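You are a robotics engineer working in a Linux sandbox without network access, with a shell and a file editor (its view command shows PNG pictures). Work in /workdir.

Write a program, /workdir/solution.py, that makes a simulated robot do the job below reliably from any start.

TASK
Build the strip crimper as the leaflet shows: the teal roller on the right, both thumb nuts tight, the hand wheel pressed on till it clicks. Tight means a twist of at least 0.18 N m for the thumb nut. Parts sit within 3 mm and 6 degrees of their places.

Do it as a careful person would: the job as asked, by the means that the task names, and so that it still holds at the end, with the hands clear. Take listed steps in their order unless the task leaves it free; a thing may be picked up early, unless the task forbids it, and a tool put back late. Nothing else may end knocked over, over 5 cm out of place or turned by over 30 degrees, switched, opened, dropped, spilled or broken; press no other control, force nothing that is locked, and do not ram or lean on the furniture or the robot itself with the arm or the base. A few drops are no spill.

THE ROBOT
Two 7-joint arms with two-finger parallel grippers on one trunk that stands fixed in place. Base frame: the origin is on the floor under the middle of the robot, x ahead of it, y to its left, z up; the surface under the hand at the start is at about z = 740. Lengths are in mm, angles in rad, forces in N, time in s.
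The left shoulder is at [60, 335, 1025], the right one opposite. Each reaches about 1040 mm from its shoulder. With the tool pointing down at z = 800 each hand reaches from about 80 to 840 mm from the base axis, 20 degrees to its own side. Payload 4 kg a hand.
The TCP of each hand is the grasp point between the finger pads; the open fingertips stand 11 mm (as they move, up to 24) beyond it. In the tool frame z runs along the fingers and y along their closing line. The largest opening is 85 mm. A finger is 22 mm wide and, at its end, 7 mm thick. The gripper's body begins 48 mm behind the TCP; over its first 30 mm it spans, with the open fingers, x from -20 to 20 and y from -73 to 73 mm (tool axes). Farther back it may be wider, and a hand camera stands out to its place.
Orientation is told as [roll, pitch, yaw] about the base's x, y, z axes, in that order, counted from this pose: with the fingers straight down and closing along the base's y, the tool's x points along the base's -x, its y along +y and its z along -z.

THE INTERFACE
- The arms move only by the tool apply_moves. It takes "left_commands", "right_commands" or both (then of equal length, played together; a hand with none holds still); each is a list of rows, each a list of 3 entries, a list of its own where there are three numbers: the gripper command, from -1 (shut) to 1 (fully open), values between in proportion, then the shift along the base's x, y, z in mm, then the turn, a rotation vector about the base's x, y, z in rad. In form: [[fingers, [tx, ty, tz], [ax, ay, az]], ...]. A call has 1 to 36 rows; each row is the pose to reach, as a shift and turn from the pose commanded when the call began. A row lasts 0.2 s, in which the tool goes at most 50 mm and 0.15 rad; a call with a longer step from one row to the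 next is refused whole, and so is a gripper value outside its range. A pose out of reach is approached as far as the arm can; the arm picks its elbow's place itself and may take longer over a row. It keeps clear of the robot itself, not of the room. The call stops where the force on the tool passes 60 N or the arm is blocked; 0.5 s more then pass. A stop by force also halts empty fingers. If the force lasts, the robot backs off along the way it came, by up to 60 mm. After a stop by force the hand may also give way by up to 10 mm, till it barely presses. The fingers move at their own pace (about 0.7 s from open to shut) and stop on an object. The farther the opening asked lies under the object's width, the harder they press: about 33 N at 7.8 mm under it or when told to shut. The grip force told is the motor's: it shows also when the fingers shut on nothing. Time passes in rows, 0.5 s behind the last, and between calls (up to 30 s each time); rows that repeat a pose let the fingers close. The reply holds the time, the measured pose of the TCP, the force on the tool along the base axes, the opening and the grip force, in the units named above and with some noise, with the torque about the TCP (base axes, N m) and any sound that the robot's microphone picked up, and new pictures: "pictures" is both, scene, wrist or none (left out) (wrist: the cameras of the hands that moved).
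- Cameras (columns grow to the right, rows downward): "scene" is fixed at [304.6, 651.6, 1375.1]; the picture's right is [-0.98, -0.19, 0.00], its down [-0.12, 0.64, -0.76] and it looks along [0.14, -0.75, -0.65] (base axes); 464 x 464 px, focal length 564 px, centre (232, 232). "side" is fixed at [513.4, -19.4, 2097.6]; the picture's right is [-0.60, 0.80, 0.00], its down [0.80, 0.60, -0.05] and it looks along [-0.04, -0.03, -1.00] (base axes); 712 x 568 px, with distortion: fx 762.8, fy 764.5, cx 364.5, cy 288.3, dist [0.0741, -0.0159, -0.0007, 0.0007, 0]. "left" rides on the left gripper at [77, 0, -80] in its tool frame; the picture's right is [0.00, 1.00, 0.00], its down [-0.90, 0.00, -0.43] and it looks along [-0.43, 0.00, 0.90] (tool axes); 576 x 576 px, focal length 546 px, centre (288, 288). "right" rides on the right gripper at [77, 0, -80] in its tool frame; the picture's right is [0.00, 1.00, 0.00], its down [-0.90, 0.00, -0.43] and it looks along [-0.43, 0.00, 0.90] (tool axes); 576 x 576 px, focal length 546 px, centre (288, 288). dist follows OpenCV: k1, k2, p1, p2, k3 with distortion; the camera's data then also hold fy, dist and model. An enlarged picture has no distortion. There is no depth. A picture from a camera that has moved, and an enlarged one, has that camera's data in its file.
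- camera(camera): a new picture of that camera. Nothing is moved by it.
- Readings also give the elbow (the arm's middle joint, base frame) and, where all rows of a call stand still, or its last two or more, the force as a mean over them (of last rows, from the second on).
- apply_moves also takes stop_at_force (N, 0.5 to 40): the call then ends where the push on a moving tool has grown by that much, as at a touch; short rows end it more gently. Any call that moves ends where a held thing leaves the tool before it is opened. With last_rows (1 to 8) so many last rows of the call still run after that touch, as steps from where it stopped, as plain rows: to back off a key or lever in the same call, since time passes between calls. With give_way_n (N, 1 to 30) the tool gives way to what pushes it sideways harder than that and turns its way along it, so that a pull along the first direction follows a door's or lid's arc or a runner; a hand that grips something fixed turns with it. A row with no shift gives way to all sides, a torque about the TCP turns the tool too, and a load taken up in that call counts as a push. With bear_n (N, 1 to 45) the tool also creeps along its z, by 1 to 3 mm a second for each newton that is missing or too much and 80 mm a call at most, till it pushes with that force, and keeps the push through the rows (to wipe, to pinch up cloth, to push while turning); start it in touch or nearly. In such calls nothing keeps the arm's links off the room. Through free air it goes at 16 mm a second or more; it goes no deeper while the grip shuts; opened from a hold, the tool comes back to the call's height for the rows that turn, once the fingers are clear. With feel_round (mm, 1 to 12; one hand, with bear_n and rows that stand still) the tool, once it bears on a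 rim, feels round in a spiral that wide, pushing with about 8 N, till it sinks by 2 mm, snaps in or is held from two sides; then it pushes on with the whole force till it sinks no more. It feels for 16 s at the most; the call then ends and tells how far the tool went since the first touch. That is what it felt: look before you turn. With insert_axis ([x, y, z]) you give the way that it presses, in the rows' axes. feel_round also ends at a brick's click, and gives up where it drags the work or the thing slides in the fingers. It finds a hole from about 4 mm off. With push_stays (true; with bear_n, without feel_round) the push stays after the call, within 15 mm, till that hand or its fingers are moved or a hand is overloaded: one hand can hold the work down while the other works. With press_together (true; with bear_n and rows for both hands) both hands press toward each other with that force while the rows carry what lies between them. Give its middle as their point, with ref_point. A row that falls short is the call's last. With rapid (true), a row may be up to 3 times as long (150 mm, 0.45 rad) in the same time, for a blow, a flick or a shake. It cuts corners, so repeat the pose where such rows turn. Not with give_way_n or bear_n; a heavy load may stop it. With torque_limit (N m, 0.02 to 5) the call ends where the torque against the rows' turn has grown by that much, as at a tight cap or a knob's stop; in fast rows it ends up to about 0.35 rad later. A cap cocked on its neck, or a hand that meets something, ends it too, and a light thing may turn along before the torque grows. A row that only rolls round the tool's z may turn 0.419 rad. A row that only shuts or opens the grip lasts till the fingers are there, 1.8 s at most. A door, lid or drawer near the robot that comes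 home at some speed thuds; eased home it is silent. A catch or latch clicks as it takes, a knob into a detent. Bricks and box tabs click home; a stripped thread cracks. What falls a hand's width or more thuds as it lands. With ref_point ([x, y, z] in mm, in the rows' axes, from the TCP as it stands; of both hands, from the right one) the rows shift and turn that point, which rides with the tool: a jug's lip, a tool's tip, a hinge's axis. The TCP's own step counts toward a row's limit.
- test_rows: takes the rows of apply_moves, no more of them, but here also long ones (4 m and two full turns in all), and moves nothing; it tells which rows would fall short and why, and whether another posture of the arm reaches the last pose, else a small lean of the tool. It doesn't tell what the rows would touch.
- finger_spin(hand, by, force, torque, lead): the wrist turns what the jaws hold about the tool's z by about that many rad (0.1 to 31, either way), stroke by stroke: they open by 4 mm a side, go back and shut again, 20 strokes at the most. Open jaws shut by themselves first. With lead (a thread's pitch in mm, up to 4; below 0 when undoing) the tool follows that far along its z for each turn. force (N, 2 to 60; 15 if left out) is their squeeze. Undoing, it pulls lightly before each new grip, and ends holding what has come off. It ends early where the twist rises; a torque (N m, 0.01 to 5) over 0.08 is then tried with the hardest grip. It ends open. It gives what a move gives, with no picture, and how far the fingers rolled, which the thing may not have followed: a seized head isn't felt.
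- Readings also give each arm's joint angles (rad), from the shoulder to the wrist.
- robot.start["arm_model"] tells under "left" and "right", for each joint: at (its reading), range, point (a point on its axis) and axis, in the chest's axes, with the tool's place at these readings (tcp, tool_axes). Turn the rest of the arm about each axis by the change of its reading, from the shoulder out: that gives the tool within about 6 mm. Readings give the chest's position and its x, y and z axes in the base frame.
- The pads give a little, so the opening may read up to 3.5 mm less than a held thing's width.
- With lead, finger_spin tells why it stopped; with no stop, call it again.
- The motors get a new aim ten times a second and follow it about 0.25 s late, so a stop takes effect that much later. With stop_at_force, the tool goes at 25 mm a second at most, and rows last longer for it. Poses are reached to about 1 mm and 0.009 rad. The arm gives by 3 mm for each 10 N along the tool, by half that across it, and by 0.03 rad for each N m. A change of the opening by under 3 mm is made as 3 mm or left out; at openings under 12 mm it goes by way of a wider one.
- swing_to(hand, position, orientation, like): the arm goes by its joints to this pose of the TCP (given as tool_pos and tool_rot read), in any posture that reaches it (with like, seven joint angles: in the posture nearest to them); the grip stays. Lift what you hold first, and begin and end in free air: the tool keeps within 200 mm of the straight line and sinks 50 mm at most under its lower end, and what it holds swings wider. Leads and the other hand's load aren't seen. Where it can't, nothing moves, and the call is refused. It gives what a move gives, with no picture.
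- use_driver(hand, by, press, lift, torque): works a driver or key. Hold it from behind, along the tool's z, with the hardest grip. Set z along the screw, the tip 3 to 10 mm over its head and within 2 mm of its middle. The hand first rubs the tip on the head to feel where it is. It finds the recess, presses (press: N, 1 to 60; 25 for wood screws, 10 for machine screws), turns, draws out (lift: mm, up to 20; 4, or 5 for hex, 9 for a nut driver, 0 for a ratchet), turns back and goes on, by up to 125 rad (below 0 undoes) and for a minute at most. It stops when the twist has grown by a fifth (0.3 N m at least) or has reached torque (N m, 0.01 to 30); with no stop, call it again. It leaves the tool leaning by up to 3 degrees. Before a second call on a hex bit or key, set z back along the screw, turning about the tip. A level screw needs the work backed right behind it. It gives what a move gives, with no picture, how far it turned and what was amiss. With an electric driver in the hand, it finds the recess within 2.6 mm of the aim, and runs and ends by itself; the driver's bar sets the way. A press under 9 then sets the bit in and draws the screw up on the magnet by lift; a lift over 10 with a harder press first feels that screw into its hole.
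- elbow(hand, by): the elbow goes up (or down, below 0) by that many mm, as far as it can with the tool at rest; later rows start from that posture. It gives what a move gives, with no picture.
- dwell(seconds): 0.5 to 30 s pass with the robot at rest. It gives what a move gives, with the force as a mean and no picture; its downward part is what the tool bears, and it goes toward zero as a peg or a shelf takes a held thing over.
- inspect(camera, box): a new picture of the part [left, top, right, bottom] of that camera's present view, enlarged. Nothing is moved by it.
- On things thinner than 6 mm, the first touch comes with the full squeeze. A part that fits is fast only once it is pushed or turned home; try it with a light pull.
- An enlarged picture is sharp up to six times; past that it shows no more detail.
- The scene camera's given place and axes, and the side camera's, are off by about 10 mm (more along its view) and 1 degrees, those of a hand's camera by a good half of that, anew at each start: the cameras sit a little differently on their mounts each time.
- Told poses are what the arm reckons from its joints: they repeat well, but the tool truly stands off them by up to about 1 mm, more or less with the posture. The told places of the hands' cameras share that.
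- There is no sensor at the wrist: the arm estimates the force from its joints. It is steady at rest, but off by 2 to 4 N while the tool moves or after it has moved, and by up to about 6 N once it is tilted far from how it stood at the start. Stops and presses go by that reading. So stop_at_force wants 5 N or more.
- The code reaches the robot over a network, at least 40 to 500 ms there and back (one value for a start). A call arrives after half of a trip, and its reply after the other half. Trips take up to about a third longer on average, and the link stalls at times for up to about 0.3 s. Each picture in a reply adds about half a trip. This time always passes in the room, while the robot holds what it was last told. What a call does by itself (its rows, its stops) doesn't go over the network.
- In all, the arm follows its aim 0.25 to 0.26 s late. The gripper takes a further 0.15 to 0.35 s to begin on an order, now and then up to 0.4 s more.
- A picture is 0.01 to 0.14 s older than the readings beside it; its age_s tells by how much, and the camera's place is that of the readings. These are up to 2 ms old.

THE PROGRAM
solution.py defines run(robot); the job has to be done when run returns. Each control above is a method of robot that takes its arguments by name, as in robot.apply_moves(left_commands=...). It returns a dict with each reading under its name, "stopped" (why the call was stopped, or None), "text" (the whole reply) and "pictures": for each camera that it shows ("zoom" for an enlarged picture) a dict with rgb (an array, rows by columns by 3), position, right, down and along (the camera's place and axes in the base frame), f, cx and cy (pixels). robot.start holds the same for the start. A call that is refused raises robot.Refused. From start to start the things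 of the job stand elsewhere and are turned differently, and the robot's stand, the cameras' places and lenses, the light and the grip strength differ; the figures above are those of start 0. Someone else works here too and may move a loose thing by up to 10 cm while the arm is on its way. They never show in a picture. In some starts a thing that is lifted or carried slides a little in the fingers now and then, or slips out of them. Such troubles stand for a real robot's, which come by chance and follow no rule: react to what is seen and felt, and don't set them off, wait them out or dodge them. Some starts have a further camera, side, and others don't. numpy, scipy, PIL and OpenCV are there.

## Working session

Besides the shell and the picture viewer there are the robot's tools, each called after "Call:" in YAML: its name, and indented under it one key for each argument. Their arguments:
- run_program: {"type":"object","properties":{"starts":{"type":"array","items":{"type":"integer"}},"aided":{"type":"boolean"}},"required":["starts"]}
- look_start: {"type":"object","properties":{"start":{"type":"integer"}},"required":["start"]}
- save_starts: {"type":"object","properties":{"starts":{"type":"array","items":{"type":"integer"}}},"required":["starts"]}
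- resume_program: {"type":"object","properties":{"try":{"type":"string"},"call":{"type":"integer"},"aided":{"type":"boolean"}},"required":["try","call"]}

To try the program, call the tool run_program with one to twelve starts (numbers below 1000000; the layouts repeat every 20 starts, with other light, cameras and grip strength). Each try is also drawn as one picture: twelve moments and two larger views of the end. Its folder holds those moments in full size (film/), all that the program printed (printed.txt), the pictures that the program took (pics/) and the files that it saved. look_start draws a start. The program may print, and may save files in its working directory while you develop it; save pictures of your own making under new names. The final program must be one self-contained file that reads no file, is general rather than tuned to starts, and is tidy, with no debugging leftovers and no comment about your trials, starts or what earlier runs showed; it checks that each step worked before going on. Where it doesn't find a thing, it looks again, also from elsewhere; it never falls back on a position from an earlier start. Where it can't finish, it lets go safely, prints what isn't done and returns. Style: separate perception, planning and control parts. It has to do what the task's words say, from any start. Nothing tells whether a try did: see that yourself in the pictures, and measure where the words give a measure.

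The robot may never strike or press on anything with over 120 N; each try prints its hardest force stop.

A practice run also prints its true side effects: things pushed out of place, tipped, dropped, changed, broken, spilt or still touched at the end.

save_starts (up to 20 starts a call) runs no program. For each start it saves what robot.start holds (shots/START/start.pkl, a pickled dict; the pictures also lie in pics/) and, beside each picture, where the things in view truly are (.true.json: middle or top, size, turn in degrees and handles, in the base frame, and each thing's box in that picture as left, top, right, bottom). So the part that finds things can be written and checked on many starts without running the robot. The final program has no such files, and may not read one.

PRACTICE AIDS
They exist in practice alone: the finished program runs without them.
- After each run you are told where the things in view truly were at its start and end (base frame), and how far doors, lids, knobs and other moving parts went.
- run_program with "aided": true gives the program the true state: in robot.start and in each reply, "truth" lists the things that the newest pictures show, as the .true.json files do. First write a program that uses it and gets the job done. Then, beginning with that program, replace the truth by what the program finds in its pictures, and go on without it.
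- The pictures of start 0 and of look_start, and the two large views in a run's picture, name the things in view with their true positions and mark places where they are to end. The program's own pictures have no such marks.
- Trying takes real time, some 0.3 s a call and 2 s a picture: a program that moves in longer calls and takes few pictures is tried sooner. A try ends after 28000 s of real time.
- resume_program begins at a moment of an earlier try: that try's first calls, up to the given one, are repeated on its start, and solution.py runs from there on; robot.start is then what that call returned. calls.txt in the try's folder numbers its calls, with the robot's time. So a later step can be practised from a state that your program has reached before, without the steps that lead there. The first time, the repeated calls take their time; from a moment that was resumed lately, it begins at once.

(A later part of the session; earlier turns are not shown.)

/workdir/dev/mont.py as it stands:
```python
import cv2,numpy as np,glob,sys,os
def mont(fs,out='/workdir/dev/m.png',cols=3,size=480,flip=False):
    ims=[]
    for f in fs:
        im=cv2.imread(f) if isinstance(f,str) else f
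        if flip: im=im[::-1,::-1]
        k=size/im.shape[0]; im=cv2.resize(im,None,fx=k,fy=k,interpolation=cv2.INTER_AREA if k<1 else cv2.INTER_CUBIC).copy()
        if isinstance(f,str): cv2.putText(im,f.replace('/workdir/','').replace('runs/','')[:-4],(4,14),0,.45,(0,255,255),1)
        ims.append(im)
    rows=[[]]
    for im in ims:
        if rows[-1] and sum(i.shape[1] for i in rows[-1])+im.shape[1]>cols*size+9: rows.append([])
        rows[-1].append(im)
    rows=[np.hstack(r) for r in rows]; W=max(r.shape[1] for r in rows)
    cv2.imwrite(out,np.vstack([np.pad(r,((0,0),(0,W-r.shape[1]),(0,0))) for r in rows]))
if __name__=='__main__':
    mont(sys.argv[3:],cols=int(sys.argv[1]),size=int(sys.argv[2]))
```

```bash
cd /workdir; cat src/i_rig.py src/j_handling.py
```

```text
# =============================================================================
# Control: getting about with two arms, and looking round
# =============================================================================

PARKED = (380, 380, 1060), 0.6, 0
SURVEY_VIEWS = (((380, 50, 1090), 0, 0.3), ((520, 50, 1090), 0, 0), ((520, 220, 1090), 0.2, 0),
                ((380, 220, 1090), 0.2, 0.3), ((380, 370, 1090), 0.5, 0.3), ((520, 370, 1090), 0.5, 0))
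SURVEY_OFFSETS = np.array([[0, 0, 0], [-25, -45, -40], [-25, 45, -40], [0, 130, 0], [-60, -80, -70]])
SEARCH_ORDER = ('teal roller', 'plate', 'guide', 'wheel', 'yellow roller', 'nut', 'washer', 'spacer', 'pin')
SURE = 0.38


class Rig:
    """Both arms. One works while the other is parked."""

    def __init__(self, robot, world):
        self.world = world
        self.hands = [Hand(robot, side) for side in ('left', 'right')]
        self.working = min(self.hands, key=lambda hand: abs(hand.pose[1, 3]))

    @property
    def holder(self):
        return next((hand for hand in self.hands if hand.held), None)

    @property
    def clicked(self):
        return any(hand.clicked for hand in self.hands)

    def forget_clicks(self):
        for hand in self.hands:
            hand.clicked = False

    def rise(self, hand):
        goal = lifted(hand.aim, hand.points, hand.safe_height)
        if goal[2, 3] > hand.aim[2, 3] + 1:
            hand.follow(straight(hand.aim, goal, 8 if hand.held else 15), 1)

    def travel(self, hand, goal):
        """Goes at a safe height to the goal, or to the place above it, with the other hand out of the way."""
        if hand is not self.working:
            self.park(self.working)
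            self.working = hand
        self.rise(hand)
        points, height = hand.points, hand.safe_height
        hand.follow(route(hand.arm, self.world.relief(), hand.aim, hand.roll, lifted(goal, points, height),
                          points, height, 25 if hand.held else 38))

    def go_to_station(self, hand, place, yaw, pitch):
        outward = hand.arm.outward
        self.travel(hand, frame(np.array(place) * (1, outward, 1), tool_axes(outward * yaw, pitch * Y)))

    def park(self, hand):
        self.working = hand
        self.go_to_station(hand, *PARKED)


class Scout:
    """Uses the hand cameras to keep the world up to date."""

    def __init__(self, rig, world):
        self.rig, self.world = rig, world
        self.surveys = 0
        self.false_sightings = []

    def calibrate(self):
        """Measures how each hand's camera sits on its mount."""
        for hand in sorted(self.rig.hands, key=lambda hand: hand is self.rig.working):
            self.rig.park(hand)
            fits = []
            for opening in (60, 45, 70, 52):
                hand.set_opening(opening)
                fits.append(measure_mount(hand.look(carry(hand.pose, (0, 0, 4)), opening + 35), hand.opening))
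                if fits[-1][1] > 0.75:
                    break
                self.rig.go_to_station(hand, (330 + 2 * opening, 500 - 3 * opening, 1060), 0.4, 0)
            error, score = max(fits, key=lambda fit: fit[1])
            if score < 0.5:
                raise Setback(f'the {hand.side} camera does not show the fingers clearly')
            hand.mount_error[:] = error
            self.rig.park(hand)

    def survey(self):
        """Looks over the whole table, each time from other places, and measures the parts not yet known."""
        offset = SURVEY_OFFSETS[self.surveys % len(SURVEY_OFFSETS)]
        self.surveys += 1
        pictures = []
        for hand in sorted(self.rig.hands, key=lambda hand: hand is not self.rig.working):
            self.open_wide(hand)
            own = []
            for place, yaw, pitch in SURVEY_VIEWS:
                self.rig.go_to_station(hand, place + offset, yaw, pitch)
                own.append(hand.look())
                own[-1].screens += hand.load_screens()
            hand.tint = table_tint(own) if hand.tint is None else hand.tint
            for picture in own:
                picture.tint = hand.tint
            pictures += own
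        self.map_table(pictures)
        self.take_stock(pictures)

    def open_wide(self, hand):
        if not hand.held and hand.opening < 80:
            self.rig.rise(hand)
            hand.set_opening(85)

    def map_table(self, pictures):
        world, known = self.world, [part.triangles for part in self.world.parts()]
        found = {name: settle_flat(pictures, SHAPES[name], [pose], known) for name, pose in world.fixtures.items()}
        if found.get('leaflet', [0])[0] < 0.5:
            found['leaflet'] = find_leaflet(pictures)
        for picture in pictures:
            picture.screens.append(Thing('leaflet', found['leaflet'][1]).triangles)
            picture.masks = colour_masks(picture)
        if len(found) == 1 or min(score for score, _ in found.values()) < 0.5:
            for name, fit in find_slabs(pictures, [part.triangles for part in world.built.values()]).items():
                found[name] = max(found.get(name, fit), fit, key=lambda fit: fit[0])
        for name, (score, pose) in found.items():
            if score < (0.5 if name == 'base' else 0.35):
                raise Setback(f'the {name} was not found')
        for name, (_, pose) in found.items():
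            if name not in world.fixtures or np.linalg.norm((pose - world.fixtures[name])[:2, 3]) > 3:
                world.loose = []
            world.fixtures[name] = pose
        world.bare_table = find_bare_table(pictures)

    def take_stock(self, pictures):
        world = self.world
        for name in SEARCH_ORDER:
            missing = self.missing(name)
            if missing <= 0:
                continue
            spots = sightings(pictures, KINDS[name], [part.triangles for part in world.parts()])
            if name == 'pin':
                spots = [*carry(world.fixtures['roller board'], HOLDER_PLACES), *spots]
            spots = [spot for spot in spots if world.relief().gaps(spot, 0) > -120]
            spots.sort(key=lambda spot: sum(other == name and np.linalg.norm(spot - where) < 12
                                            for other, where in self.false_sightings))
            for spot in spots[:missing + 4]:
                if self.missing(name) and not world.near(name, spot, 9) and not self.examine(KINDS[name], spot):
                    self.false_sightings.append((name, spot))

    def missing(self, name):
        """How many parts of that name are not accounted for."""
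        known = [*self.world.parts(), *(hand.held for hand in self.rig.hands if hand.held)]
        return sum(seat.kind.name == name for seat in STEPS) - sum(part.name == name for part in known)

    def close_views(self, spot, size):
        """Enlarged pictures of a spot from two sides."""
        hands = [hand for hand in self.rig.hands if not hand.held]
        hand = min(hands, key=lambda hand: np.linalg.norm(spot - hand.arm.shoulder) - 60 * (hand is self.rig.working))
        self.open_wide(hand)
        pictures, rays = [], []
        for slant in (0.33, 0.65):
            pose, ray = viewpoint(hand.arm, self.world.relief(), spot, hand.aim, slant, rays)
            if pose is None:
                return []
            self.rig.travel(hand, pose)
            pictures.append(hand.look(spot, size))
            rays.append(ray)
        return pictures

    def examine(self, kind, spot):
        """Measures a part near that spot and notes it as loose; None if there is none."""
        world, pictures = self.world, self.close_views(spot, view_size(kind))
        if not pictures:
            return None
        share, pose = measure_part(pictures, kind, spot, world.screens(spot, 15), world.relief())
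        if share < SURE or world.near(kind.name, pose[:3, 3], 4):
            return None
        world.loose.append(Thing(kind.name, settled(kind, pose)))
        return world.loose[-1]

    def locate_base(self, pictures, **options):
        world = self.world
        share, pose = measure_base(pictures, world.base, [part.triangles for part in world.parts()], **options)
        if share < 0.5:
            raise Lost('the base is no longer where it was')
        world.fixtures['base'] = pose
# =============================================================================
# Control: picking parts up and setting them down
# =============================================================================

class Handler:
    def __init__(self, rig, scout, world):
        self.rig, self.scout, self.world = rig, scout, world

    def fetch(self, seat):
        """Picks up a part for the seat, with a grip fit to build it in or else to turn it over."""
        world = self.world
        parts = [part for part in world.loose if part.kind is seat.kind]
        if not parts:
            raise Lost(f'no {seat.kind.name} was found')
        for direct in (True, False):
            plans = []
            for part in parts:
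                relief = world.relief(part)
                for hand in self.rig.hands:
                    targets = (seat_targets(world, seat) if direct else
                               table_targets(world, relief, hand.arm, part.kind, part.place))
                    grip = best_grip(hand.arm, relief, part, targets, seat.kind.lean if direct else np.pi)
                    if grip:
                        plans.append((grip.cost + 0.5 * (hand is not self.rig.working), hand, part, grip))
            if plans:
                _, hand, part, grip = min(plans, key=lambda plan: plan[0])
                with shunning(hand.arm, part.pose @ grip.pose):
                    self.pick(hand, part, grip)
                return
        world.loose.remove(parts[0])
        raise Lost(f'the {seat.kind.name} cannot be gripped where it lies')

    def approach(self, hand, part, grip):
        """Brings the open fingers just short of the part, looking twice on the way; gives the part's pose."""
        kind, pictures = part.kind, []
        pose = shifted(part.pose, (self.world.relief(part).resting(part) - part.pose)[:3, 3] / 2)
        screens = self.world.screens(part.place, 40, part)
        goal = pose @ grip.pose
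        standoff = (carry(inverse(goal) @ pose, kind.shape.points)[:, 2].min() - fingertip(grip.opening) - 8) * goal[:3, 2]
        self.rig.travel(hand, shifted(goal, standoff + 45 * Z))
        hand.set_opening(grip.opening)
        for nearer in (False, True):
            if nearer and not hand.feel(shifted(pose @ grip.pose, standoff), 5, 10):
                raise Setback(f'something is in the way of the {kind.name}')
            pictures.append(hand.look(pose[:3, 3], view_size(kind) * 0.8))
            share, pose = confirm_part(pictures, kind, pose, screens)
            if share < 0.33 or np.linalg.norm(pose[:3, 3] - part.place) > 6:
                self.world.loose.remove(part)
                raise Lost(f'the {kind.name} is no longer where it was')
        return pose

    def pick(self, hand, part, grip):
        kind, pose = part.kind, self.approach(hand, part, grip)
        self.world.loose.remove(part)
        goal = pose @ grip.pose
        grazing = self.world.relief().gaps(carry(goal, gripper_points(grip.opening, grip.width)[0]), 0).min() < 1.3
        if not hand.feel(hand.allowing_for_lag(shifted(goal, -4 * grazing * Z)), 1 if grazing else 2):
            hand.play([shifted(hand.aim, 1.2 * Z)], 1)
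        if np.linalg.norm((hand.pose - goal)[:3, 3]) > 4.5:
            raise Lost(f'the fingers met something beside the {kind.name}')
        held = inverse(upended(kind, inverse(pose) @ hand.pose))
        held[1, 3] = 0
        if not hand.take(Thing(kind.name, held), grip.width):
            raise Lost(f'the fingers missed the {kind.name}')
        self.rig.rise(hand)
        self.check_hold(hand)

    def check_hold(self, hand):
        """Measures how the part sits between the fingers; gives the picture."""
        kind = hand.held.kind
        if not hand.holds():
            raise Lost(f'the {kind.name} slipped out of the fingers')
        picture = hand.look(carry(hand.pose, hand.held.place), view_size(kind) * 0.8)
        for greatest_swing in (0.48, 1.6):
            share, pose = measure_held(picture, kind, hand.held.pose, greatest_swing)
            if share > 0.28:
                hand.held.pose = pose
                break
        return picture

    def target_for(self, hand, targets):
        return best_target(hand.arm, self.world.relief(), inverse(hand.held.pose), hand.width, targets)[1]

    def set_down(self, hand):
        """Sets the held part on a free spot, and measures it there."""
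        kind, world = hand.held.kind, self.world
        target = self.target_for(hand, table_targets(world, world.relief(), hand.arm, kind, hand.pose[:3, 3]))
        if target is None:
            raise Setback(f'there is no place to set the {kind.name} down')
        with shunning(hand.arm, target @ inverse(hand.held.pose)):
            self.rig.travel(hand, target @ inverse(hand.held.pose))
            self.check_hold(hand)
            goal = target @ inverse(hand.held.pose)
            if not hand.feel(shifted(goal, 6 * Z), 4, 8):
                raise Setback(f'the spot for the {kind.name} is not free')
        hand.feel(hand.allowing_for_lag(shifted(goal, -9 * Z)), 0.7, 5)
        hand.let_go()
        if not self.scout.examine(kind, target[:3, 3]):
            raise Lost(f'the {kind.name} is not where it was set down')
```

```bash
cd /workdir; cat src/k_job.py dev/x_log.py dev/lib.py dev/lg.sh
```

```text
# =============================================================================
# Control: the job
# =============================================================================

ATTEMPTS = 9
TIGHT_TORQUE, FINAL_TORQUE = 0.21, 0.29
PRESS_FORCES = (30, 39)


class Job:
    def __init__(self, robot):
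        self.world = World()
        self.rig = Rig(robot, self.world)
        self.scout = Scout(self.rig, self.world)
        self.handler = Handler(self.rig, self.scout, self.world)
        self.to_do = list(STEPS)
        self.stale = True

    # ------------------------------------------------------------- putting a part on its seat

    def bring(self, seat):
        """Gets a part onto its seat, setting it down and gripping it anew as often as that takes."""
        for _ in range(7):
            if not self.rig.holder:
                if self.adopt(seat):
                    return
                self.handler.fetch(seat)
            hand = self.rig.holder
            fit = angle_between(hand.held.pose[:3, 2], -Z) < seat.kind.lean + 0.35
            target = self.handler.target_for(hand, seat_targets(self.world, seat, 2.5)) if fit else None
            if target is None:
                self.handler.set_down(hand)
                continue
            with shunning(hand.arm, target @ inverse(hand.held.pose)):
                if self.mount(hand, seat, heading((inverse(self.world.base) @ target)[:, 0])):
                    return
        raise Setback(f'no good grip on the {seat.kind.name} was found')

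    def mount(self, hand, seat, spin):
        """Lowers the held part onto its seat and lets go; false if it has shifted too much for the plan."""
        depth, planned = seat.mouth - seat.floor, hand.held.pose
        low_enough, deepest = seat.catch + seat.slack + 1.5, seat.catch - seat.push / 2

        def tool_at(rise):
            return shifted(self.world.home(seat, spin) @ inverse(hand.held.pose), rise * Z)

        def rise_left():
            return (hand.pose - tool_at(0))[2, 3]

        def views():
            pictures = [self.handler.check_hold(hand), hand.look()]
            for picture in pictures:
                picture.screens += hand.load_screens()
            return pictures

        self.rig.forget_clicks()
        self.rig.travel(hand, tool_at(depth + 10))
        far = views()[1:]
        self.scout.locate_base(far)
        if (np.linalg.norm(deviation(hand.held.pose, planned), axis=1) > (5, 0.15)).any():
            return False
        for attempt in range(3):
            hand.feel(tool_at(depth + 7), 4, 10)
            hand.play([hand.aim], 1)
            self.scout.locate_base(far + views(), reaches=(1.5, 0.8, 0.5, 0.3))
            hand.play(straight(hand.aim, hand.allowing_for_lag(tool_at(depth + 2.5)), 1.5), 2)
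            hand.feel(hand.allowing_for_lag(tool_at(deepest)), force=seat.push)
            if hand.holds() and rise_left() > low_enough:
                hand.feel_round()
                hand.feel(shifted(hand.aim, min(-1, deepest - rise_left()) * Z), force=seat.push)
            if not hand.holds() or rise_left() < low_enough:
                break
            hand.follow(straight(hand.aim, shifted(hand.aim, (depth + 12 - rise_left()) * Z), 3))
            if seat.kind.name == 'teal roller':
                spin += (-1) ** attempt * (attempt + 1) * TOOTH_PITCH / 5
        else:
            self.handler.set_down(hand)
            raise Setback(f'the {seat.label} does not go home')
        hand.let_go()
        self.verify(hand, seat, spin)
        return True

    def verify(self, hand, seat, spin=0.0):
        """Checks in pictures that a part sits on its seat, and notes it as built in."""
        world, kind = self.world, seat.kind
        world.built.pop(seat.label, None)
        self.rig.rise(hand)
        hand.set_opening(max(hand.opening, 60))
        home = world.home(seat, spin)
        spot, size = home[:3, 3], max(100, view_size(kind))
        pictures = [hand.look(spot, size)]
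        for second_look in (False, True):
            if second_look:
                pictures = self.scout.close_views(spot, size) or pictures
                self.scout.locate_base([self.rig.working.look()])
                home = world.home(seat, spin)
            share, pose = measure_built(pictures, kind, home, world.screens(spot, 40), {0, 4, seat.catch})
            if share > SURE and self.note_built(seat, pose):
                return
        if not self.scout.examine(kind, spot) or not self.adopt(seat):
            raise Lost(f'the {seat.label} is not on its seat')

    def note_built(self, seat, pose):
        """Notes a part in that pose as built in, if it is on the seat."""
        kind, local = seat.kind, inverse(self.world.base) @ pose
        if kind.reversible and local[2, 2] < 0:
            local = local @ frame(axes=turn(np.pi * X))
        offset, spin = (local - seat.pose())[:3, 3], heading(local[:, 0])
        highest = 10 if seat.catch else 2
        if (np.hypot(*offset[:2]) > 3.5 or not -2.5 < offset[2] < highest or angle_between(local[:3, 2], Z) > 0.09
                or kind.period >= np.pi and abs(wrap(spin, kind.period)) > 0.09):
            return False
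        self.world.built[seat.label] = Thing(kind.name, seat.pose(spin, offset[2] if seat.catch else 0))
        return True

    def adopt(self, seat):
        """Counts a loose part as built in if it already sits on the seat."""
        for part in self.world.loose:
            if part.kind is seat.kind and self.note_built(seat, part.pose):
                self.world.loose.remove(part)
                return True
        return False

    # ------------------------------------------------------------- making a part fast

    def rise_of(self, seat):
        return (self.world.built[seat.label].pose - seat.pose())[2, 3]

    def stand_over(self, seat, height, opening):
        """Brings a hand over a seated part; gives it, and its pose with the fingertips at that height of the part."""
        def spot():
            return carry(self.world.home(seat), (0, 0, self.rise_of(seat) + height + fingertip(opening)))

        relief = self.world.relief()
        plans = [(*best_station(hand.arm, relief, spot() + 12 * Z, hand.aim, opening), hand) for hand in self.rig.hands]
        _, tool, hand = min(plans, key=lambda plan: plan[0] + 2 * (plan[2] is not self.rig.working))
        self.rig.travel(hand, shifted(tool, 15 * Z))
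        self.scout.locate_base([hand.look()])
        hand.set_opening(opening)
        return hand, hand.allowing_for_lag(frame(spot(), tool[:3, :3]))

    def screw_on(self, seat):
        hand, goal = self.stand_over(seat, -1, 36)
        if not hand.feel(goal, 2):
            raise Setback(f'the fingers met something beside the {seat.label}')
        tight, rise, sunk = False, self.rise_of(seat), 0
        for _ in range(6):
            if not tight and sunk < rise + 2:
                tight = hand.spin(2 * np.pi * np.clip(rise + 2 - sunk, 0.5, 4.5), TIGHT_TORQUE)
                sunk = (goal - hand.pose)[2, 3]
        if tight and sunk < rise - 3.5:  # it binds before it is down
            hand.spin(-5, FINAL_TORQUE)
            tight = False
        elif tight:
            hand.spin(1, FINAL_TORQUE)
        hand.set_opening(36)
        self.verify(hand, seat)
        if not tight or self.rise_of(seat) > 2:
            raise Setback(f'the {seat.label} is not screwed tight')

    def press_on(self, seat):
        hand, goal = self.stand_over(seat, seat.kind.height / 2, 0)
        hand.feel(shifted(goal, 3 * Z), 2)
        for force in PRESS_FORCES:
            if not self.rig.clicked:
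                hand.feel(shifted(goal, -(self.rise_of(seat) + 16) * Z), 0.9, force)
                hand.follow(straight(hand.aim, shifted(goal, 5 * Z), 3))
        self.verify(hand, seat)
        if self.rise_of(seat) > (2.5 if self.rig.clicked else 0.5):
            raise Setback(f'the {seat.label} has not clicked home')

    # ------------------------------------------------------------- the whole

    def persist(self, label, action):
        """Repeats an action until it works, looking round again after anything was lost."""
        for attempt in range(ATTEMPTS):
            try:
                if attempt:
                    self.get_clear()
                return action()
            except Setback as setback:
                print(f'{label}: {setback}')
                self.stale |= isinstance(setback, Lost) or attempt % 2 == 1
        raise Setback(f'giving up on the {label}')

    def get_clear(self):
        hand = self.rig.working
        hand.play([hand.aim], 3)
        if not hand.holds():
            hand.set_opening(min(85, max(hand.opening + 5, 14)))
        self.rig.rise(hand)

    def do_step(self, seat):
        if self.stale or self.scout.missing(seat.kind.name):
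            self.scout.survey()
            self.stale = False
        if seat.label not in self.world.built:
            self.bring(seat)
        if seat.kind.name == 'nut':
            self.screw_on(seat)
        elif seat.kind.name == 'wheel':
            self.press_on(seat)

    def build(self):
        while self.to_do:
            self.persist(self.to_do[0].label, lambda: self.do_step(self.to_do[0]))
            self.to_do.pop(0)

    def finish(self):
        """Sets down what is still held and takes the hands clear."""
        if self.rig.holder:
            self.handler.set_down(self.rig.holder)
        self.rig.park(self.rig.working)


def run(robot):
    job = Job(robot)
    for stage in (lambda: job.persist('cameras', job.scout.calibrate) or job.build(),
                  lambda: job.persist('way out', job.finish)):
        try:
            stage()
        except Setback as setback:
            print(setback)
    print('Not done: ' + ', '.join(seat.label for seat in job.to_do) if job.to_do else 'The crimper is built.')
import pickle as _pk, time as _time, traceback as _tb, os as _os
np.set_printoptions(precision=2,suppress=True,linewidth=220)
_LOG=open('log.txt','w'); _S=dict(calls=0,n=0,t=0,truth=[],job=None)
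def L(*a):
    print('[%d %.0fs]'%(_S['calls'],_S['t']),*a,file=_LOG,flush=True)
class Spy:
    def __init__(s,robot): s.robot=robot; s.start=robot.start; s.Refused=robot.Refused
    def __getattr__(s,n):
        def f(**k):
            r=getattr(s.robot,n)(**k); _S['calls']+=1; _S['t']=r.get('t',_S['t']); _S['truth']=r.get('truth') or _S['truth']
            extra=[l for l in r['text'].split('\n') if not l.startswith(('t:','left_','right_','chest','left joints','right joints','picture','stopped','stops so','truth'))and l.strip() and '.png' not in l]
            opts={a:b for a,b in k.items() if not a.endswith('commands')}
            if n not in('camera','inspect') and (r.get('stopped') or extra or n=='finger_spin' or 'bear_n' in k):
                h=k.get('hand') or ('left' if 'left_commands' in k else 'right')
                L('   ',n,opts,'|',(r.get('stopped')or'')[:(70 if 'as much as was asked' in (r.get('stopped')or'') else 400)],'|',extra,'F',r.get(h+'_wrist_force'),'T',r.get(h+'_torque'),'P',r.get(h+'_tool_pos'),'w',r.get(h+'_opening'))
            return r
        return f
def _draw(pic,shape,pose,screens=()):
    im=pic.rgb[:,:,::-1].copy()
    idx=shape.visible_edges(pose,pic.eye,[*pic.screens,*screens])
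    for u in pic.project(carry(pose,shape.points[idx])):
        if abs(u).max()<1e4: cv2.circle(im,tuple(int(round(v*16)) for v in u),14,(255,0,255),-1,cv2.LINE_AA,4)
    return im
def _save(tag,pics,shape,pose,screens,data):
    _S['n']+=1; name='d%03d_%s'%(_S['n'],tag.replace(' ','-'))
    cv2.imwrite(name+'.jpg',np.hstack([_draw(p,shape,pose,screens) for p in pics]),[cv2.IMWRITE_JPEG_QUALITY,88])
    _pk.dump(dict(pics=[dict(jpg=cv2.imencode('.jpg',p.rgb,[cv2.IMWRITE_JPEG_QUALITY,96])[1],told=p.told,f=p.focal,c=p.centre+.5,fix=p.mount_error.copy(),screens=[s.astype(np.float32) for s in p.screens],tint=getattr(p,'tint',None)) for p in pics],pose=pose,screens=[s.astype(np.float32) for s in screens],**data),open(name+'.pkl','wb'))
    return name[:4]
def _wrap(name,after):
    f=globals()[name]
    def g(*a,**k):
        t=_time.process_time(); r=f(*a,**k); after(r,_time.process_time()-t,*a,**k); return r
    globals()[name]=g
def _tilt(p): return round(np.degrees(angle_between(p[:3,2],Z)),1)
_NAMES={'axle pin':'pin','thick washer':'washer','short fluted roller':"yellow roller",'necked fluted roller':"teal roller",'slotted strip guide':'guide','spacer':'spacer','top plate':'plate','thumb nut':'nut','hand wheel':'wheel','crimper base':'base'}
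def _err(name,pose):
    T=[t for t in _S['truth'] if _NAMES.get(t['name'])==name]
    if not T: return ''
    t=min(T,key=lambda t:np.linalg.norm(pose[:3,3]-t['centre']))
    return 'ERR %s truetilt %s'%((pose[:3,3]-t['centre']).round(1),t.get('tilt'))
_D=[1,1,1,57,57,57]
def _dev(a,b): return (deviation(a,b).ravel()*_D).round(1)
_wrap('measure_part',lambda r,t,pics,kind,spot,screens,rel:L(_save('part_'+kind.name,pics,kind.shape,r[1],screens,dict(kind=kind.name,start=spot)),'part',kind.name,'%.2f'%r[0],r[1][:3,3].round(1),'tilt',_tilt(r[1]),_err(kind.name,r[1])))
_wrap('confirm_part',lambda r,t,pics,kind,pose,screens:L(_save('confirm_'+kind.name,pics,kind.shape,r[1],screens,dict(kind=kind.name,start=pose)),'confirm',kind.name,'%.2f'%r[0],_dev(r[1],pose),_err(kind.name,r[1])))
_wrap('measure_held',lambda r,t,pic,kind,exp,sw:L(_save('held_'+kind.name,[pic],kind.shape,pic.tool@r[1],(),dict(kind=kind.name,start=exp)),'held',kind.name,'%.2f'%r[0],r[1][:3,3].round(1),'d',_dev(r[1],exp),_err(kind.name,pic.tool@r[1]),'SLID' if (np.linalg.norm(deviation(r[1],exp),axis=1)>(1.5,.03)).any() else ''))
_wrap('measure_base',lambda r,t,pics,pose,screens,**k:L(_save('base',pics,SHAPES['base'],r[1],screens,dict(start=pose)),'base','%.2f'%r[0],r[1][:3,3].round(1),'d',_dev(r[1],pose)))
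_wrap('measure_built',lambda r,t,pics,kind,home,screens,rises:L(_save('built_'+kind.name,pics,kind.shape,r[1],screens,dict(kind=kind.name,start=home)),'built',kind.name,'%.2f'%r[0],'d',_dev(r[1],home),_err(kind.name,r[1])))
_wrap('measure_mount',lambda r,t,p,o:L('mount %.2f'%r[1],o))
_wrap('sightings',lambda r,t,p,k,kn:L('sightings',k.name,[s[:2].round().astype(int).tolist() for s in r[:7]]))
def _method(cls,name,before=None,after=None):
    f=getattr(cls,name)
    def g(*a,**k):
        if before: before(*a,**k)
        r=f(*a,**k)
        if after: after(r,*a,**k)
        return r
    setattr(cls,name,g)
def _world(w): return dict(fixtures=dict(w.fixtures),loose=[(p.name,p.pose) for p in w.loose],built={k:(p.name,p.pose) for k,p in w.built.items()},bare=w.bare_table)
def _state(job,seat):
    L('=====',seat.label); _S['job']=job; rig=job.rig
    _pk.dump(dict(**_world(job.world),start={k:v for k,v in rig.hands[0].robot.start.items() if k in('arm_model','pictures')},to_do=len(job.to_do),stale=job.stale,surveys=job.scout.surveys,
      working=rig.working.side,hands=[dict(mount_error=h.mount_error,offsets=h.offsets,fingers=h.fingers,tint=h.tint,aim=h.aim,width=h.width,held=h.held and (h.held.name,h.held.pose),reply={k:v for k,v in h.reply.items() if k not in('pictures','truth')}) for h in rig.hands]),open('state_%d.pkl'%_S['calls'],'wb'))
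def _survey(sc,pics):
    _S['n']+=1; L('SURVEY s%03d'%_S['n'])
    _pk.dump(dict(**_world(sc.world),screens=[],pics=[dict(jpg=cv2.imencode('.jpg',p.rgb,[cv2.IMWRITE_JPEG_QUALITY,97])[1],told=p.told,f=p.focal,c=p.centre+.5,fix=p.mount_error.copy(),screens=[s.astype(np.float32) for s in p.screens],tint=p.tint) for p in pics]),open('s%03d.pkl'%_S['n'],'wb'))
_method(Scout,'map_table',_survey,lambda r,sc,p:L('fixtures',[(n,v[:2,3].round().tolist(),round(np.degrees(heading(v[:,0])))) for n,v in sc.world.fixtures.items()]))
_method(Job,'do_step',_state)
_method(Handler,'pick',lambda j,h,p,g:L('pick',h.side,p.name,p.place.round(),'cost %.1f open %.0f'%(g.cost,g.opening),'yaw,tilt',(lambda y,t:(round(y,2),t.round(2)))(*yaw_and_tilt((p.pose@g.pose)[:3,:3]))))
_method(Handler,'set_down',lambda j,h:L('SET_DOWN'))
_method(Handler,'target_for',after=lambda r,j,h,t:L('target',None if r is None else (r[:3,3].round(),_tilt(r))))
_method(Hand,'take',after=lambda r,h,p,w:L('take',r,h.opening,w))
def _mount(j,h,seat,spin): _S['m']=(j,seat,spin)
_method(Job,'mount',_mount)
def _where(h):
    if _S.get('m') and h.held and h.held.kind is _S['m'][1].kind:
        j,seat,spin=_S['m']; d=_dev(h.pose@h.held.pose,j.world.home(seat,spin))
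        return d if np.hypot(*d[:2])<10 else None
_method(Hand,'feel',after=lambda r,h,*a,**k:_where(h) is not None and L('feel',r,'off home',_where(h)))
_print=print
def print(*a,**k):
    if 'file' in k or a[0].startswith(('Not done','The crimper','Traceback')) or 'File "' in a[0]: _print(*a,**k)
    if 'file' not in k: L('PRINT',*a)
_run=run
def run(robot):
    try:
        if not globals().get('RESUME'): return _run(Spy(robot))
        st=_pk.load(open(RESUME,'rb')); spy=Spy(robot); _S['calls']=int(RESUME.split('_')[-1][:-4])
        spy.start={**st['hands'][0]['reply'],**st['hands'][1]['reply'],**st['start']}
        job=Job(spy); w=job.world; w.fixtures=st['fixtures']; w.loose=[Thing(*p) for p in st['loose']]; w.built={k:Thing(*p) for k,p in st['built'].items()}; w.bare_table=st['bare']
        job.to_do=list(STEPS[-st.get('to_do',14-len(w.built)):]); job.stale=st.get('stale',False); job.scout.surveys=st.get('surveys',1); _S['job']=job
        for h,d in zip(job.rig.hands,st['hands']):
            h.__dict__.update(d); h.held=d['held'] and Thing(*d['held']); h.read(d['reply'])
            if h.side==st['working']: job.rig.working=h
        resumed(job)
    except Exception:
        print(_tb.format_exc()[-900:])
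def resumed(job):
    try: job.build()
    except Setback as s: print(s.args[0])
    job.finish(); print('Not done %d'%len(job.to_do))
import os; os.environ['OMP_NUM_THREADS']=os.environ['OPENBLAS_NUM_THREADS']='1'
import glob,pickle,sys,os,json
_g=globals()
for _f in sorted(glob.glob('/workdir/src/*.py')):
    exec(compile(open(_f).read(),_f,'exec'),_g)
sys.path.insert(0,'/workdir/dev')
from mont import mont
np.set_printoptions(precision=3,suppress=True,linewidth=200)
def draw(pic,items,k=1,screens=()):
    im=cv2.resize(pic.rgb[:,:,::-1].copy(),None,fx=k,fy=k,interpolation=cv2.INTER_CUBIC)
    for shape,pose in items:
        idx=shape.visible_edges(pose,pic.eye,[*pic.screens,*screens])
        for u in (pic.project(carry(pose,shape.points[idx]))+.5)*k-.5:
            if abs(u).max()<1e4: cv2.circle(im,tuple(int(round(v*16)) for v in u),12,(255,0,255),-1,cv2.LINE_AA,4)
    return im
def loadpic(f,fix):
    d=json.load(open(f[:-4]+'.json')); d['rgb']=cv2.imread(f)[:,:,::-1].copy(); return Picture(d,fix,None)
def unlog(l,fix=None):
    t=l['told']
    return Picture(dict(rgb=l['rgb'],position=t[:3,3],right=t[:3,0],down=t[:3,1],along=t[:3,2],f=l['f'],cx=l['c'][0],cy=l['c'][1]),np.eye(4) if fix is None else fix,l.get('tint'))
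def bgr(l): return l['rgb'][:,:,::-1].copy()
def load(s,run='009'): return pickle.load(open(f'/workdir/runs/{run}_start{s}/log.pkl','rb'))
STARTS=[0,1,2,3,4,5,7,10,13,15,18,19]
NAMES={'axle pin':'pin','thick washer':'washer','short fluted roller':"yellow roller",'necked fluted roller':"teal roller",'slotted strip guide':'guide','spacer':'spacer','top plate':'plate','thumb nut':'nut','hand wheel':'wheel','crimper base':'base'}
def pics(st,tag,D=None):
    D=D or load(st); C=pickle.load(open('/workdir/dev/cal.pkl','rb')); out=[]
    for l in D['log']:
        if l['tag']==tag:
            p=unlog(l,C[st,l['h']]); p.screens=[carry(p.tool,finger_screen(l['opening']))]; p.l=l; p.h=l['h']; out.append(p)
    return out
def dbg(f):
    d=pickle.load(open(f,'rb')); P=[]
    for l in d['pics']:
        p=unlog(dict(l,rgb=cv2.imdecode(l['jpg'],1)),l['fix']); p.screens=[s.astype(float) for s in l['screens']]; p.tint=l['tint']; P.append(p)
    if P[0].tint is None:
        sf=glob.glob(os.path.dirname(f)+'/state_*.pkl')
        if sf:
            H=pickle.load(open(sf[0],'rb'))['hands']
            for p in P: p.tint=min(H,key=lambda h:abs(h['mount_error']-p.mount_error).sum())['tint']
    d['pics']=P; d['screens']=[s.astype(float) for s in d['screens']]; d['file']=f
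    return d
def state(f):
    st=pickle.load(open(f,'rb')); w=World(); w.fixtures=st['fixtures']; w.loose=[Thing(*p) for p in st['loose']]; w.built={k:Thing(*p) for k,p in st['built'].items()}; w.bare_table=st['bare']
    arms=[Arm(st['start']['arm_model'][s],np.array([0,0,1025])) for s in('left','right')] if 'start' in st else None
    return st,w,arms
#!/bin/bash
# usage: lg.sh run_dir from_pattern nlines
sed -e 's/stopped in row \([0-9]*\) ([a-z]* hand): the force on the tool changed[^|]*|/F@\1 |/' -e 's/apply_moves //' -e "s/{'stop_at_force': \([0-9]*\)}/saf\1/" -e 's/ | \[\] / /' -e 's/  */ /g' /workdir/runs/$1/log.txt | grep -A${3:-40} -m1 -- "$2" | cut -c1-${4:-260}
```

```bash
cd /workdir; for s in 26 28; do echo == $s; tail -n 8 runs/015_start$s/calls.txt | cut -c1-250; ls -la --time-style=full-iso runs/015_start$s | head -20; cat runs/015_start$s/printed.txt; done; free -m; nproc; cat /sys/fs/cgroup/memory.max /sys/fs/cgroup/memory.events 2>/dev/null; dmesg 2>/dev/null | tail -5
```

```text
== 26
46 77.9 s inspect
47 80.6 s apply_moves
48 81.3 s inspect
49 86.5 s apply_moves
50 89.4 s apply_moves
51 90.2 s inspect
52 93.0 s apply_moves
53 93.7 s inspect
total 6744
drwxr-xr-x  4 agent agent    4096 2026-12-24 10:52:09.786425037 +0000 .
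drwxr-xr-x 45 agent agent    4096 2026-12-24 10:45:19.811653512 +0000 ..
-rw-r--r--  1 agent agent    1069 1970-01-01 00:00:00.000000000 +0000 calls.txt
-rw-r--r--  1 agent agent   90154 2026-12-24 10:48:54.119245912 +0000 d002_part_teal-roller.jpg
-rw-r--r--  1 agent agent  161687 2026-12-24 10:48:54.125147331 +0000 d002_part_teal-roller.pkl
-rw-r--r--  1 agent agent   95734 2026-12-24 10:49:04.088973442 +0000 d003_part_plate.jpg
-rw-r--r--  1 agent agent  183680 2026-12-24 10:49:04.094119654 +0000 d003_part_plate.pkl
drwxr-xr-x  2 agent agent    4096 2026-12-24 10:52:09.758425037 +0000 film
-rw-r--r--  1 agent agent 1051310 1970-01-01 00:00:00.000000000 +0000 film.png
-rw-r--r--  1 agent agent     595 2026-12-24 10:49:04.162425037 +0000 log.txt
drwxr-xr-x  2 agent agent    4096 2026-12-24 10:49:02.658425037 +0000 pics
-rw-r--r--  1 agent agent       0 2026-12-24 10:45:19.630425037 +0000 printed.txt
-rw-r--r--  1 agent agent 1322540 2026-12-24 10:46:17.655920904 +0000 s001.pkl
-rw-r--r--  1 agent agent  106191 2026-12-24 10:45:19.028524846 +0000 solution.py
-rw-r--r--  1 agent agent 3858393 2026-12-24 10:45:44.230425037 +0000 state_14.pkl
== 28
76 115.8 s inspect
77 117.7 s apply_moves
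78 117.7 s inspect
79 120.2 s apply_moves
80 120.2 s inspect
81 122.4 s apply_moves
82 123.8 s apply_moves
83 123.9 s inspect
total 8728
drwxr-xr-x  4 agent agent    4096 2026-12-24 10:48:33.154425037 +0000 .
drwxr-xr-x 45 agent agent    4096 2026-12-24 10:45:19.811653512 +0000 ..
-rw-r--r--  1 agent agent    1667 1970-01-01 00:00:00.000000000 +0000 calls.txt
-rw-r--r--  1 agent agent  107446 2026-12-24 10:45:36.211728722 +0000 d002_part_teal-roller.jpg
-rw-r--r--  1 agent agent  196271 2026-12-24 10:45:36.229715005 +0000 d002_part_teal-roller.pkl
-rw-r--r--  1 agent agent  116804 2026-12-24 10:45:47.298425037 +0000 d003_part_plate.jpg
-rw-r--r--  1 agent agent  229386 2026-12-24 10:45:47.330425037 +0000 d003_part_plate.pkl
-rw-r--r--  1 agent agent   82608 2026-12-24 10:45:58.342425037 +0000 d004_part_guide.jpg
-rw-r--r--  1 agent agent  171739 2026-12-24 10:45:58.350425037 +0000 d004_part_guide.pkl
-rw-r--r--  1 agent agent   98207 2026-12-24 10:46:07.278425037 +0000 d005_part_guide.jpg
-rw-r--r--  1 agent agent  197361 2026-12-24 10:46:07.294589398 +0000 d005_part_guide.pkl
-rw-r--r--  1 agent agent   83568 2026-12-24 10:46:16.676342883 +0000 d006_part_wheel.jpg
-rw-r--r--  1 agent agent  176342 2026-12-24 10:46:16.701785595 +0000 d006_part_wheel.pkl
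-rw-r--r--  1 agent agent   90169 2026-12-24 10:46:25.658425037 +0000 d007_part_yellow-roller.jpg
-rw-r--r--  1 agent agent  174988 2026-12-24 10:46:25.684425784 +0000 d007_part_yellow-roller.pkl
-rw-r--r--  1 agent agent   87427 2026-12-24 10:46:33.114425037 +0000 d008_part_nut.jpg
-rw-r--r--  1 agent agent  183899 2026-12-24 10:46:33.129268609 +0000 d008_part_nut.pkl
-rw-r--r--  1 agent agent   84246 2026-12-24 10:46:40.746425037 +0000 d009_part_nut.jpg
-rw-r--r--  1 agent agent  179112 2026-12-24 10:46:40.770277847 +0000 d009_part_nut.pkl
               total        used        free      shared  buff/cache   available
Mem:            3987         390        3026          13         815        3596
Swap:              0           0           0
2
```

```bash
cd /workdir; for s in 20 21 22 24 25 27 29 30 31 33; do echo == $s; grep -E "PRINT|SLID" runs/015_start$s/log.txt | cut -c1-200 | head -30; done
```

```text
== 20
[218 537s] d051 held yellow roller 0.74 [ 0.3  0.  15.9] d [ 0.3 -0.1 -2.1  0.2 -0.6  0.3] ERR [-0.5 -0.2 -0.3] truetilt 0 SLID
[386 966s] PRINT right spacer: the spacer is no longer where it was
[595 1845s] PRINT The crimper is built.
== 21
[319 693s] PRINT left spacer: the spacer is no longer where it was
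[393 835s] PRINT left spacer: the spacer is no longer where it was
[472 986s] PRINT left spacer: the spacer is no longer where it was
[553 1139s] PRINT left spacer: the spacer is no longer where it was
[628 1274s] PRINT left spacer: the spacer is no longer where it was
[708 1421s] PRINT left spacer: the spacer is no longer where it was
[788 1571s] d133 held spacer 0.47 [-3.5 -0.1 23.5] d [-3.4 -0.1  1.5  0.1  0.7 -0.1] ERR [ 3.2  2.6 -2.6] truetilt 0 SLID
[793 1579s] PRINT left spacer: the base is no longer where it was
[805 1602s] PRINT left spacer: the right arm was stopped: stopped in row 6 (right hand): the held thing left the tool; the commanded pose is now the measured one
[887 1757s] PRINT left spacer: no spacer was found
[887 1757s] PRINT  in build
== 22
[124 286s] PRINT left axle pin: the left arm was stopped: stopped in row 10 (left hand): the held thing left the tool; the commanded pose is now the measured one
[345 803s] PRINT near strip guide: the left arm was stopped: stopped in row 6 (left hand): the held thing left the tool; the commanded pose is now the measured one
[572 1653s] PRINT right thumb nut: the right thumb nut is not screwed tight
[620 1816s] PRINT The crimper is built.
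== 24
[417 1040s] PRINT left thumb nut: the left thumb nut is not screwed tight
[444 1129s] PRINT right thumb nut: the left arm was stopped: stopped in row 5 (left hand): the held thing left the tool; the commanded pose is now the measured one
[501 1229s] PRINT right thumb nut: the fingers met something beside the nut
[553 1318s] PRINT right thumb nut: the fingers met something beside the nut
[635 1479s] PRINT right thumb nut: the right arm was stopped: stopped in row 3 (right hand): the held thing left the tool; the commanded pose is now the measured one
[722 1823s] PRINT hand wheel: the right arm was stopped: stopped in row 11 (right hand): the held thing left the tool; the commanded pose is now the measured one
[797 1964s] PRINT The crimper is built.
== 25
[225 506s] PRINT yellow roller: the yellow roller is no longer where it was
[500 1319s] PRINT left thumb nut: the left thumb nut is not screwed tight
[611 1772s] PRINT The crimper is built.
== 27
[135 242s] PRINT right axle pin: the pin is no longer where it was
[277 531s] PRINT teal roller: the teal roller is no longer where it was
[511 1217s] d123 held nut 0.76 [ 0.7  0.1 23.8] d [-1.7  0.1  3.1 -0.3 -2.1  1.9] ERR [ 1.8  0.6 -0.9] truetilt 37 SLID
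[511 1217s] PRINT right thumb nut: there is no place to set the nut down
[513 1221s] PRINT right thumb nut: there is no place to set the nut down
[548 1274s] PRINT right thumb nut: there is no place to set the nut down
[550 1280s] PRINT right thumb nut: there is no place to set the nut down
[675 1704s] PRINT The crimper is built.
== 29
[435 1167s] PRINT left thumb nut: the left thumb nut is not screwed tight
[486 1499s] PRINT right thumb nut: the right thumb nut is not screwed tight
[538 1649s] PRINT The crimper is built.
== 30
[315 798s] d075 held guide 0.55 [-3.  -0.1 30.2] d [-3.1 -0.3  5.3 -0.3 24.5  0.6] ERR [ 2.9 -0.2 -1.9] truetilt 2 SLID
[320 806s] d077 held guide 0.69 [-0.3  0.2 28.8] d [  2.6   0.3  -1.4   0.  -22.8  -0.3] ERR [ 0.9 -0.7 -0.5] truetilt 23 SLID
[344 863s] PRINT left spacer: the spacer is no longer where it was
[502 1418s] PRINT left thumb nut: the left thumb nut is not screwed tight
[578 1841s] d139 held wheel 0.79 [-0.4 -0.1 22.6] d [ 0.   0.1  2.6 -0.2  0.2 -0. ] ERR [-0.9 -0.4 -0.1] truetilt 0 SLID
[599 1890s] PRINT The crimper is built.
== 31
[272 628s] PRINT far strip guide: the left arm was stopped: stopped in row 9 (left hand): the held thing left the tool; the commanded pose is now the measured one
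[329 752s] d072 held guide 0.68 [-1.4  0.2 29.2] d [-0.7  0.   2.8 -0.5  1.1 -1. ] ERR [-0.4 -1.2 -1.4] truetilt 1 SLID
[523 1414s] PRINT left thumb nut: the left thumb nut is not screwed tight
[542 1488s] PRINT right thumb nut: the nut is no longer where it was
[658 1947s] PRINT The crimper is built.
== 33
[174 326s] PRINT left washer: there is no place to set the washer down
[175 328s] PRINT left washer: there is no place to set the washer down
[284 535s] PRINT left washer: there is no place to set the washer down
[286 539s] PRINT left washer: there is no place to set the washer down
[316 585s] PRINT left washer: there is no place to set the washer down
[317 592s] PRINT left washer: there is no place to set the washer down
[345 635s] PRINT left washer: there is no place to set the washer down
[347 642s] PRINT left washer: there is no place to set the washer down
[380 694s] PRINT left washer: there is no place to set the washer down
[380 694s] PRINT  in build
```

```bash
cd /workdir; dev/lg.sh 015_start21 "===== left spacer" 45 200
```

```text
[311 676s] ===== left spacer
[311 676s] pick right spacer [ 602. -261. 751.] cost 2.8 open 29 yaw,tilt (-2.88, array([ 0., -0., 0.]))
[319 693s] d080 confirm spacer 0.01 [ 0. 0.3 -0. 0. 0. -0. ] ERR [-1.8 3.5 -0.6] truetilt 0
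[319 693s] PRINT left spacer: the spacer is no longer where it was
[322 699s] ===== left spacer
[356 754s] SURVEY s081
[356 754s] fixtures [('leaflet', [605.0, 58.0], -92), ('roller board', [399.0, 280.0], -90), ('frame board', [396.0, -229.0], 90), ('base', [384.0, 16.0], -122)]
[356 754s] sightings nut [[230, -158]]
[363 770s] d082 part nut 0.14 [ 235.7 -152.2 756.4] tilt 92.1 ERR [ 2.7 6.8 10.4] truetilt 0
[363 770s] sightings spacer [[599, -262], [958, 374], [957, 342], [334, -50], [200, 262], [321, 22], [285, -269]]
[368 781s] d083 part spacer 0.22 [ 602.7 -261. 750.3] tilt 57.6 ERR [-1.3 3. -2.7] truetilt 0
[372 789s] d084 part spacer 0.00 [334.2 -50. 758.5] tilt 0.0 ERR [-60.8 165. -2.5] truetilt 0
[378 803s] d085 part spacer 0.19 [185.1 256.9 750. ] tilt 89.2 ERR [-209.9 471.9 -11. ] truetilt 0
[382 810s] d086 part spacer 0.00 [321.1 21.9 758.5] tilt 0.0 ERR [-73.9 236.9 -2.5] truetilt 0
[390 827s] d087 part spacer 0.00 [ 284.7 -269.5 758.5] tilt 0.0 ERR [-110.3 -54.5 -2.5] truetilt 0
[390 827s] pick right spacer [ 393. -212. 759.] cost 4.2 open 29 yaw,tilt (-2.88, array([ 0., -0., 0.]))
[393 835s] d088 confirm spacer 0.02 [ 0.4 0.5 -0. 0. 0. -0. ] ERR [-2. 3.4 -0.8] truetilt 0
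[393 835s] PRINT left spacer: the spacer is no longer where it was
[396 840s] ===== left spacer
[403 854s] elbow {'hand': 'right', 'by': 200} | | ['right hand out of reach, approached as far as the arm can: row 1'] F [0.9, -1.2, 0.4] T [0.11, -0.05, -0.14] P [356.4, -97.6, 1052.2] w 85.1
[430 894s] SURVEY s089
[430 894s] fixtures [('leaflet', [604.0, 57.0], -92), ('roller board', [399.0, 280.0], -90), ('frame board', [396.0, -229.0], 90), ('base', [384.0, 16.0], -122)]
[430 894s] sightings nut [[229, -159]]
[436 908s] d090 part nut 0.16 [ 235.6 -151.9 756.6] tilt 91.5 ERR [ 2.6 7.1 10.6] truetilt 0
[436 908s] sightings spacer [[597, -262], [392, -216], [962, 436], [644, -149], [336, -126], [344, -330], [433, 80]]
[440 916s] d091 part spacer 0.76 [ 396.9 -211.4 759.6] tilt 0.3 ERR [ 1.9 3.6 -1.4] truetilt 0
[446 927s] d092 part spacer 0.00 [ 644.1 -149.4 758.5] tilt 0.0 ERR [ 40.1 114.6 5.5] truetilt 0
[450 936s] d093 part spacer 0.00 [ 335.8 -126. 758.5] tilt 0.0 ERR [-59.2 89. -2.5] truetilt 0
[455 946s] d094 part spacer 0.00 [ 344. -330.1 758.5] tilt 0.0 ERR [ -51. -115.1 -2.5] truetilt 0
[463 966s] d095 part spacer 0.00 [432.9 79.7 758.5] tilt 0.0 ERR [ 37.9 294.7 -2.5] truetilt 0
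[467 973s] d096 part spacer 0.00 [357.2 80. 758.5] tilt 0.0 ERR [-37.8 295. -2.5] truetilt 0
[467 973s] pick left spacer [ 397. -211. 760.] cost 4.1 open 29 yaw,tilt (2.09, array([ 0., -0., 0.]))
[472 986s] d097 confirm spacer 0.06 [-0.3 -0.1 0. 0. -0. 0. ] ERR [ 1.6 3.5 -0.6] truetilt 0
[472 986s] PRINT left spacer: the spacer is no longer where it was
[475 991s] ===== left spacer
[509 1043s] SURVEY s098
[509 1043s] fixtures [('leaflet', [604.0, 57.0], -92), ('roller board', [399.0, 280.0], -90), ('frame board', [396.0, -229.0], 90), ('base', [384.0, 16.0], -122)]
[509 1043s] sightings nut [[229, -159]]
[514 1056s] d099 part nut 0.15 [ 232.7 -151.3 756.8] tilt 91.3 ERR [-0.3 7.7 10.8] truetilt 0
[514 1056s] sightings spacer [[599, -262], [392, -214], [338, -54], [965, 520], [338, 49], [962, 385], [923, -579]]
[519 1065s] d100 part spacer 0.75 [ 395.5 -211.1 759.1] tilt 0.4 ERR [ 0.5 3.9 -1.9] truetilt 0
[525 1077s] d101 part spacer 0.00 [338.4 49.1 758.5] tilt 0.0 ERR [-56.6 264.1 -2.5] truetilt 0
[531 1091s] d102 part spacer 0.00 [ 507.2 -232.8 758.5] tilt 0.0 ERR [-96.8 31.2 5.5] truetilt 0
[541 1115s] elbow {'hand': 'right', 'by': 200} | | ['right hand out of reach, approached as far as the arm can: row 1'] F [1.1, 1.1, -1.4] T [-0.13, 0.03, -0.25] P [347.2, -498.5, 902.4] w 85.1
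[542 1115s] d103 part spacer 0.00 [ 368. -588. 758.5] tilt 0.0 ERR [ -27. -373. -2.5] truetilt 0
[548 1128s] d104 part spacer 0.78 [ 603.2 -267.6 751.7] tilt 0.2 ERR [-0.8 -3.6 -1.3] truetilt 0
```

```bash
cd /workdir; dev/lg.sh 015_start33 "===== left washer" 36 220
```

```text
[163 298s] ===== left washer
[163 298s] pick left washer [571. 138. 757.] cost 5.8 open 37 yaw,tilt (-2.09, array([ 0., -0., 0.]))
[168 310s] d032 confirm washer 0.86 [-0.9 -0.4 0. -0. 0. -0. ] ERR [ 0.1 0.1 -0.2] truetilt 0
[170 315s] d033 confirm washer 0.64 [ 0.1 -0. 0. -0. -0. 0.1] ERR [ 0.2 0. -0.2] truetilt 0
[172 322s] take True 23.7 24.0
[174 326s] d034 held washer 0.76 [-0.3 -0.1 17. ] d [ 0.4 -0.1 0.3 0. -0. -0. ] ERR [ 0. 0.1 -0.6] truetilt 0 
[174 326s] target None
[174 326s] SET_DOWN
[174 326s] target None
[174 326s] PRINT left washer: there is no place to set the washer down
[175 328s] ===== left washer
[175 328s] target None
[175 328s] SET_DOWN
[175 328s] target None
[175 328s] PRINT left washer: there is no place to set the washer down
[176 330s] ===== left washer
[210 385s] SURVEY s035
[210 385s] fixtures [('leaflet', [675.0, -76.0], -99), ('roller board', [502.0, 175.0], -92), ('frame board', [501.0, -329.0], 90), ('base', [483.0, -45.0], -101)]
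[210 385s] sightings teal roller [[525, 119]]
[218 405s] d036 part teal roller 0.70 [524.3 117.9 772.5] tilt 0.2 ERR [1.3 0.9 1.5] truetilt 0
[218 405s] sightings plate [[573, -334]]
[222 414s] d037 part plate 0.75 [ 566.5 -328.9 763.2] tilt 0.1 ERR [1.5 1.1 1.2] truetilt 0
[222 414s] sightings guide [[354, 154], [437, 228]]
[227 426s] d038 part guide 0.75 [356.8 154.4 746.6] tilt 90.9 ERR [0.8 0.4 0.6] truetilt 90
[234 441s] d039 part guide 0.65 [434.3 227.3 767.7] tilt 0.1 ERR [1.3 0.3 0.7] truetilt 0
[234 441s] sightings wheel [[458, -388]]
[244 461s] d040 part wheel 0.83 [ 456.7 -386.7 758.7] tilt 0.4 ERR [ 1.7 1.3 -0.3] truetilt 0
[244 461s] sightings yellow roller [[462, 354], [432, -325], [381, -281]]
[259 486s] d041 part yellow roller 0.77 [462.3 357.5 751.3] tilt 0.2 ERR [1.3 0.5 0.3] truetilt 0
[259 486s] sightings nut [[382, -282], [431, -327]]
[264 497s] d042 part nut 0.77 [ 383.7 -281.9 750.1] tilt 39.7 ERR [1.7 1.1 0.1] truetilt 40
[268 504s] d043 part nut 0.78 [ 431.7 -323.1 754.7] tilt 0.5 ERR [1.7 0.9 0.7] truetilt 0
[268 504s] sightings washer [[575, 103]]
[273 514s] d044 part washer 0.70 [569.6 100.7 758.4] tilt 0.7 ERR [0.6 0.7 0.4] truetilt 0
[273 514s] sightings spacer [[500, -316], [682, -363], [448, -39], [452, 71], [434, 6], [414, -93], [491, -130]]
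[277 522s] d045 part spacer 0.79 [ 496.4 -314.1 762.1] tilt 0.1 ERR [1.4 0.9 1.1] truetilt 0
[284 535s] d046 part spacer 0.70 [ 685. -364.1 754.1] tilt 0.2 ERR [1. 0.9 1.1] truetilt 0
```

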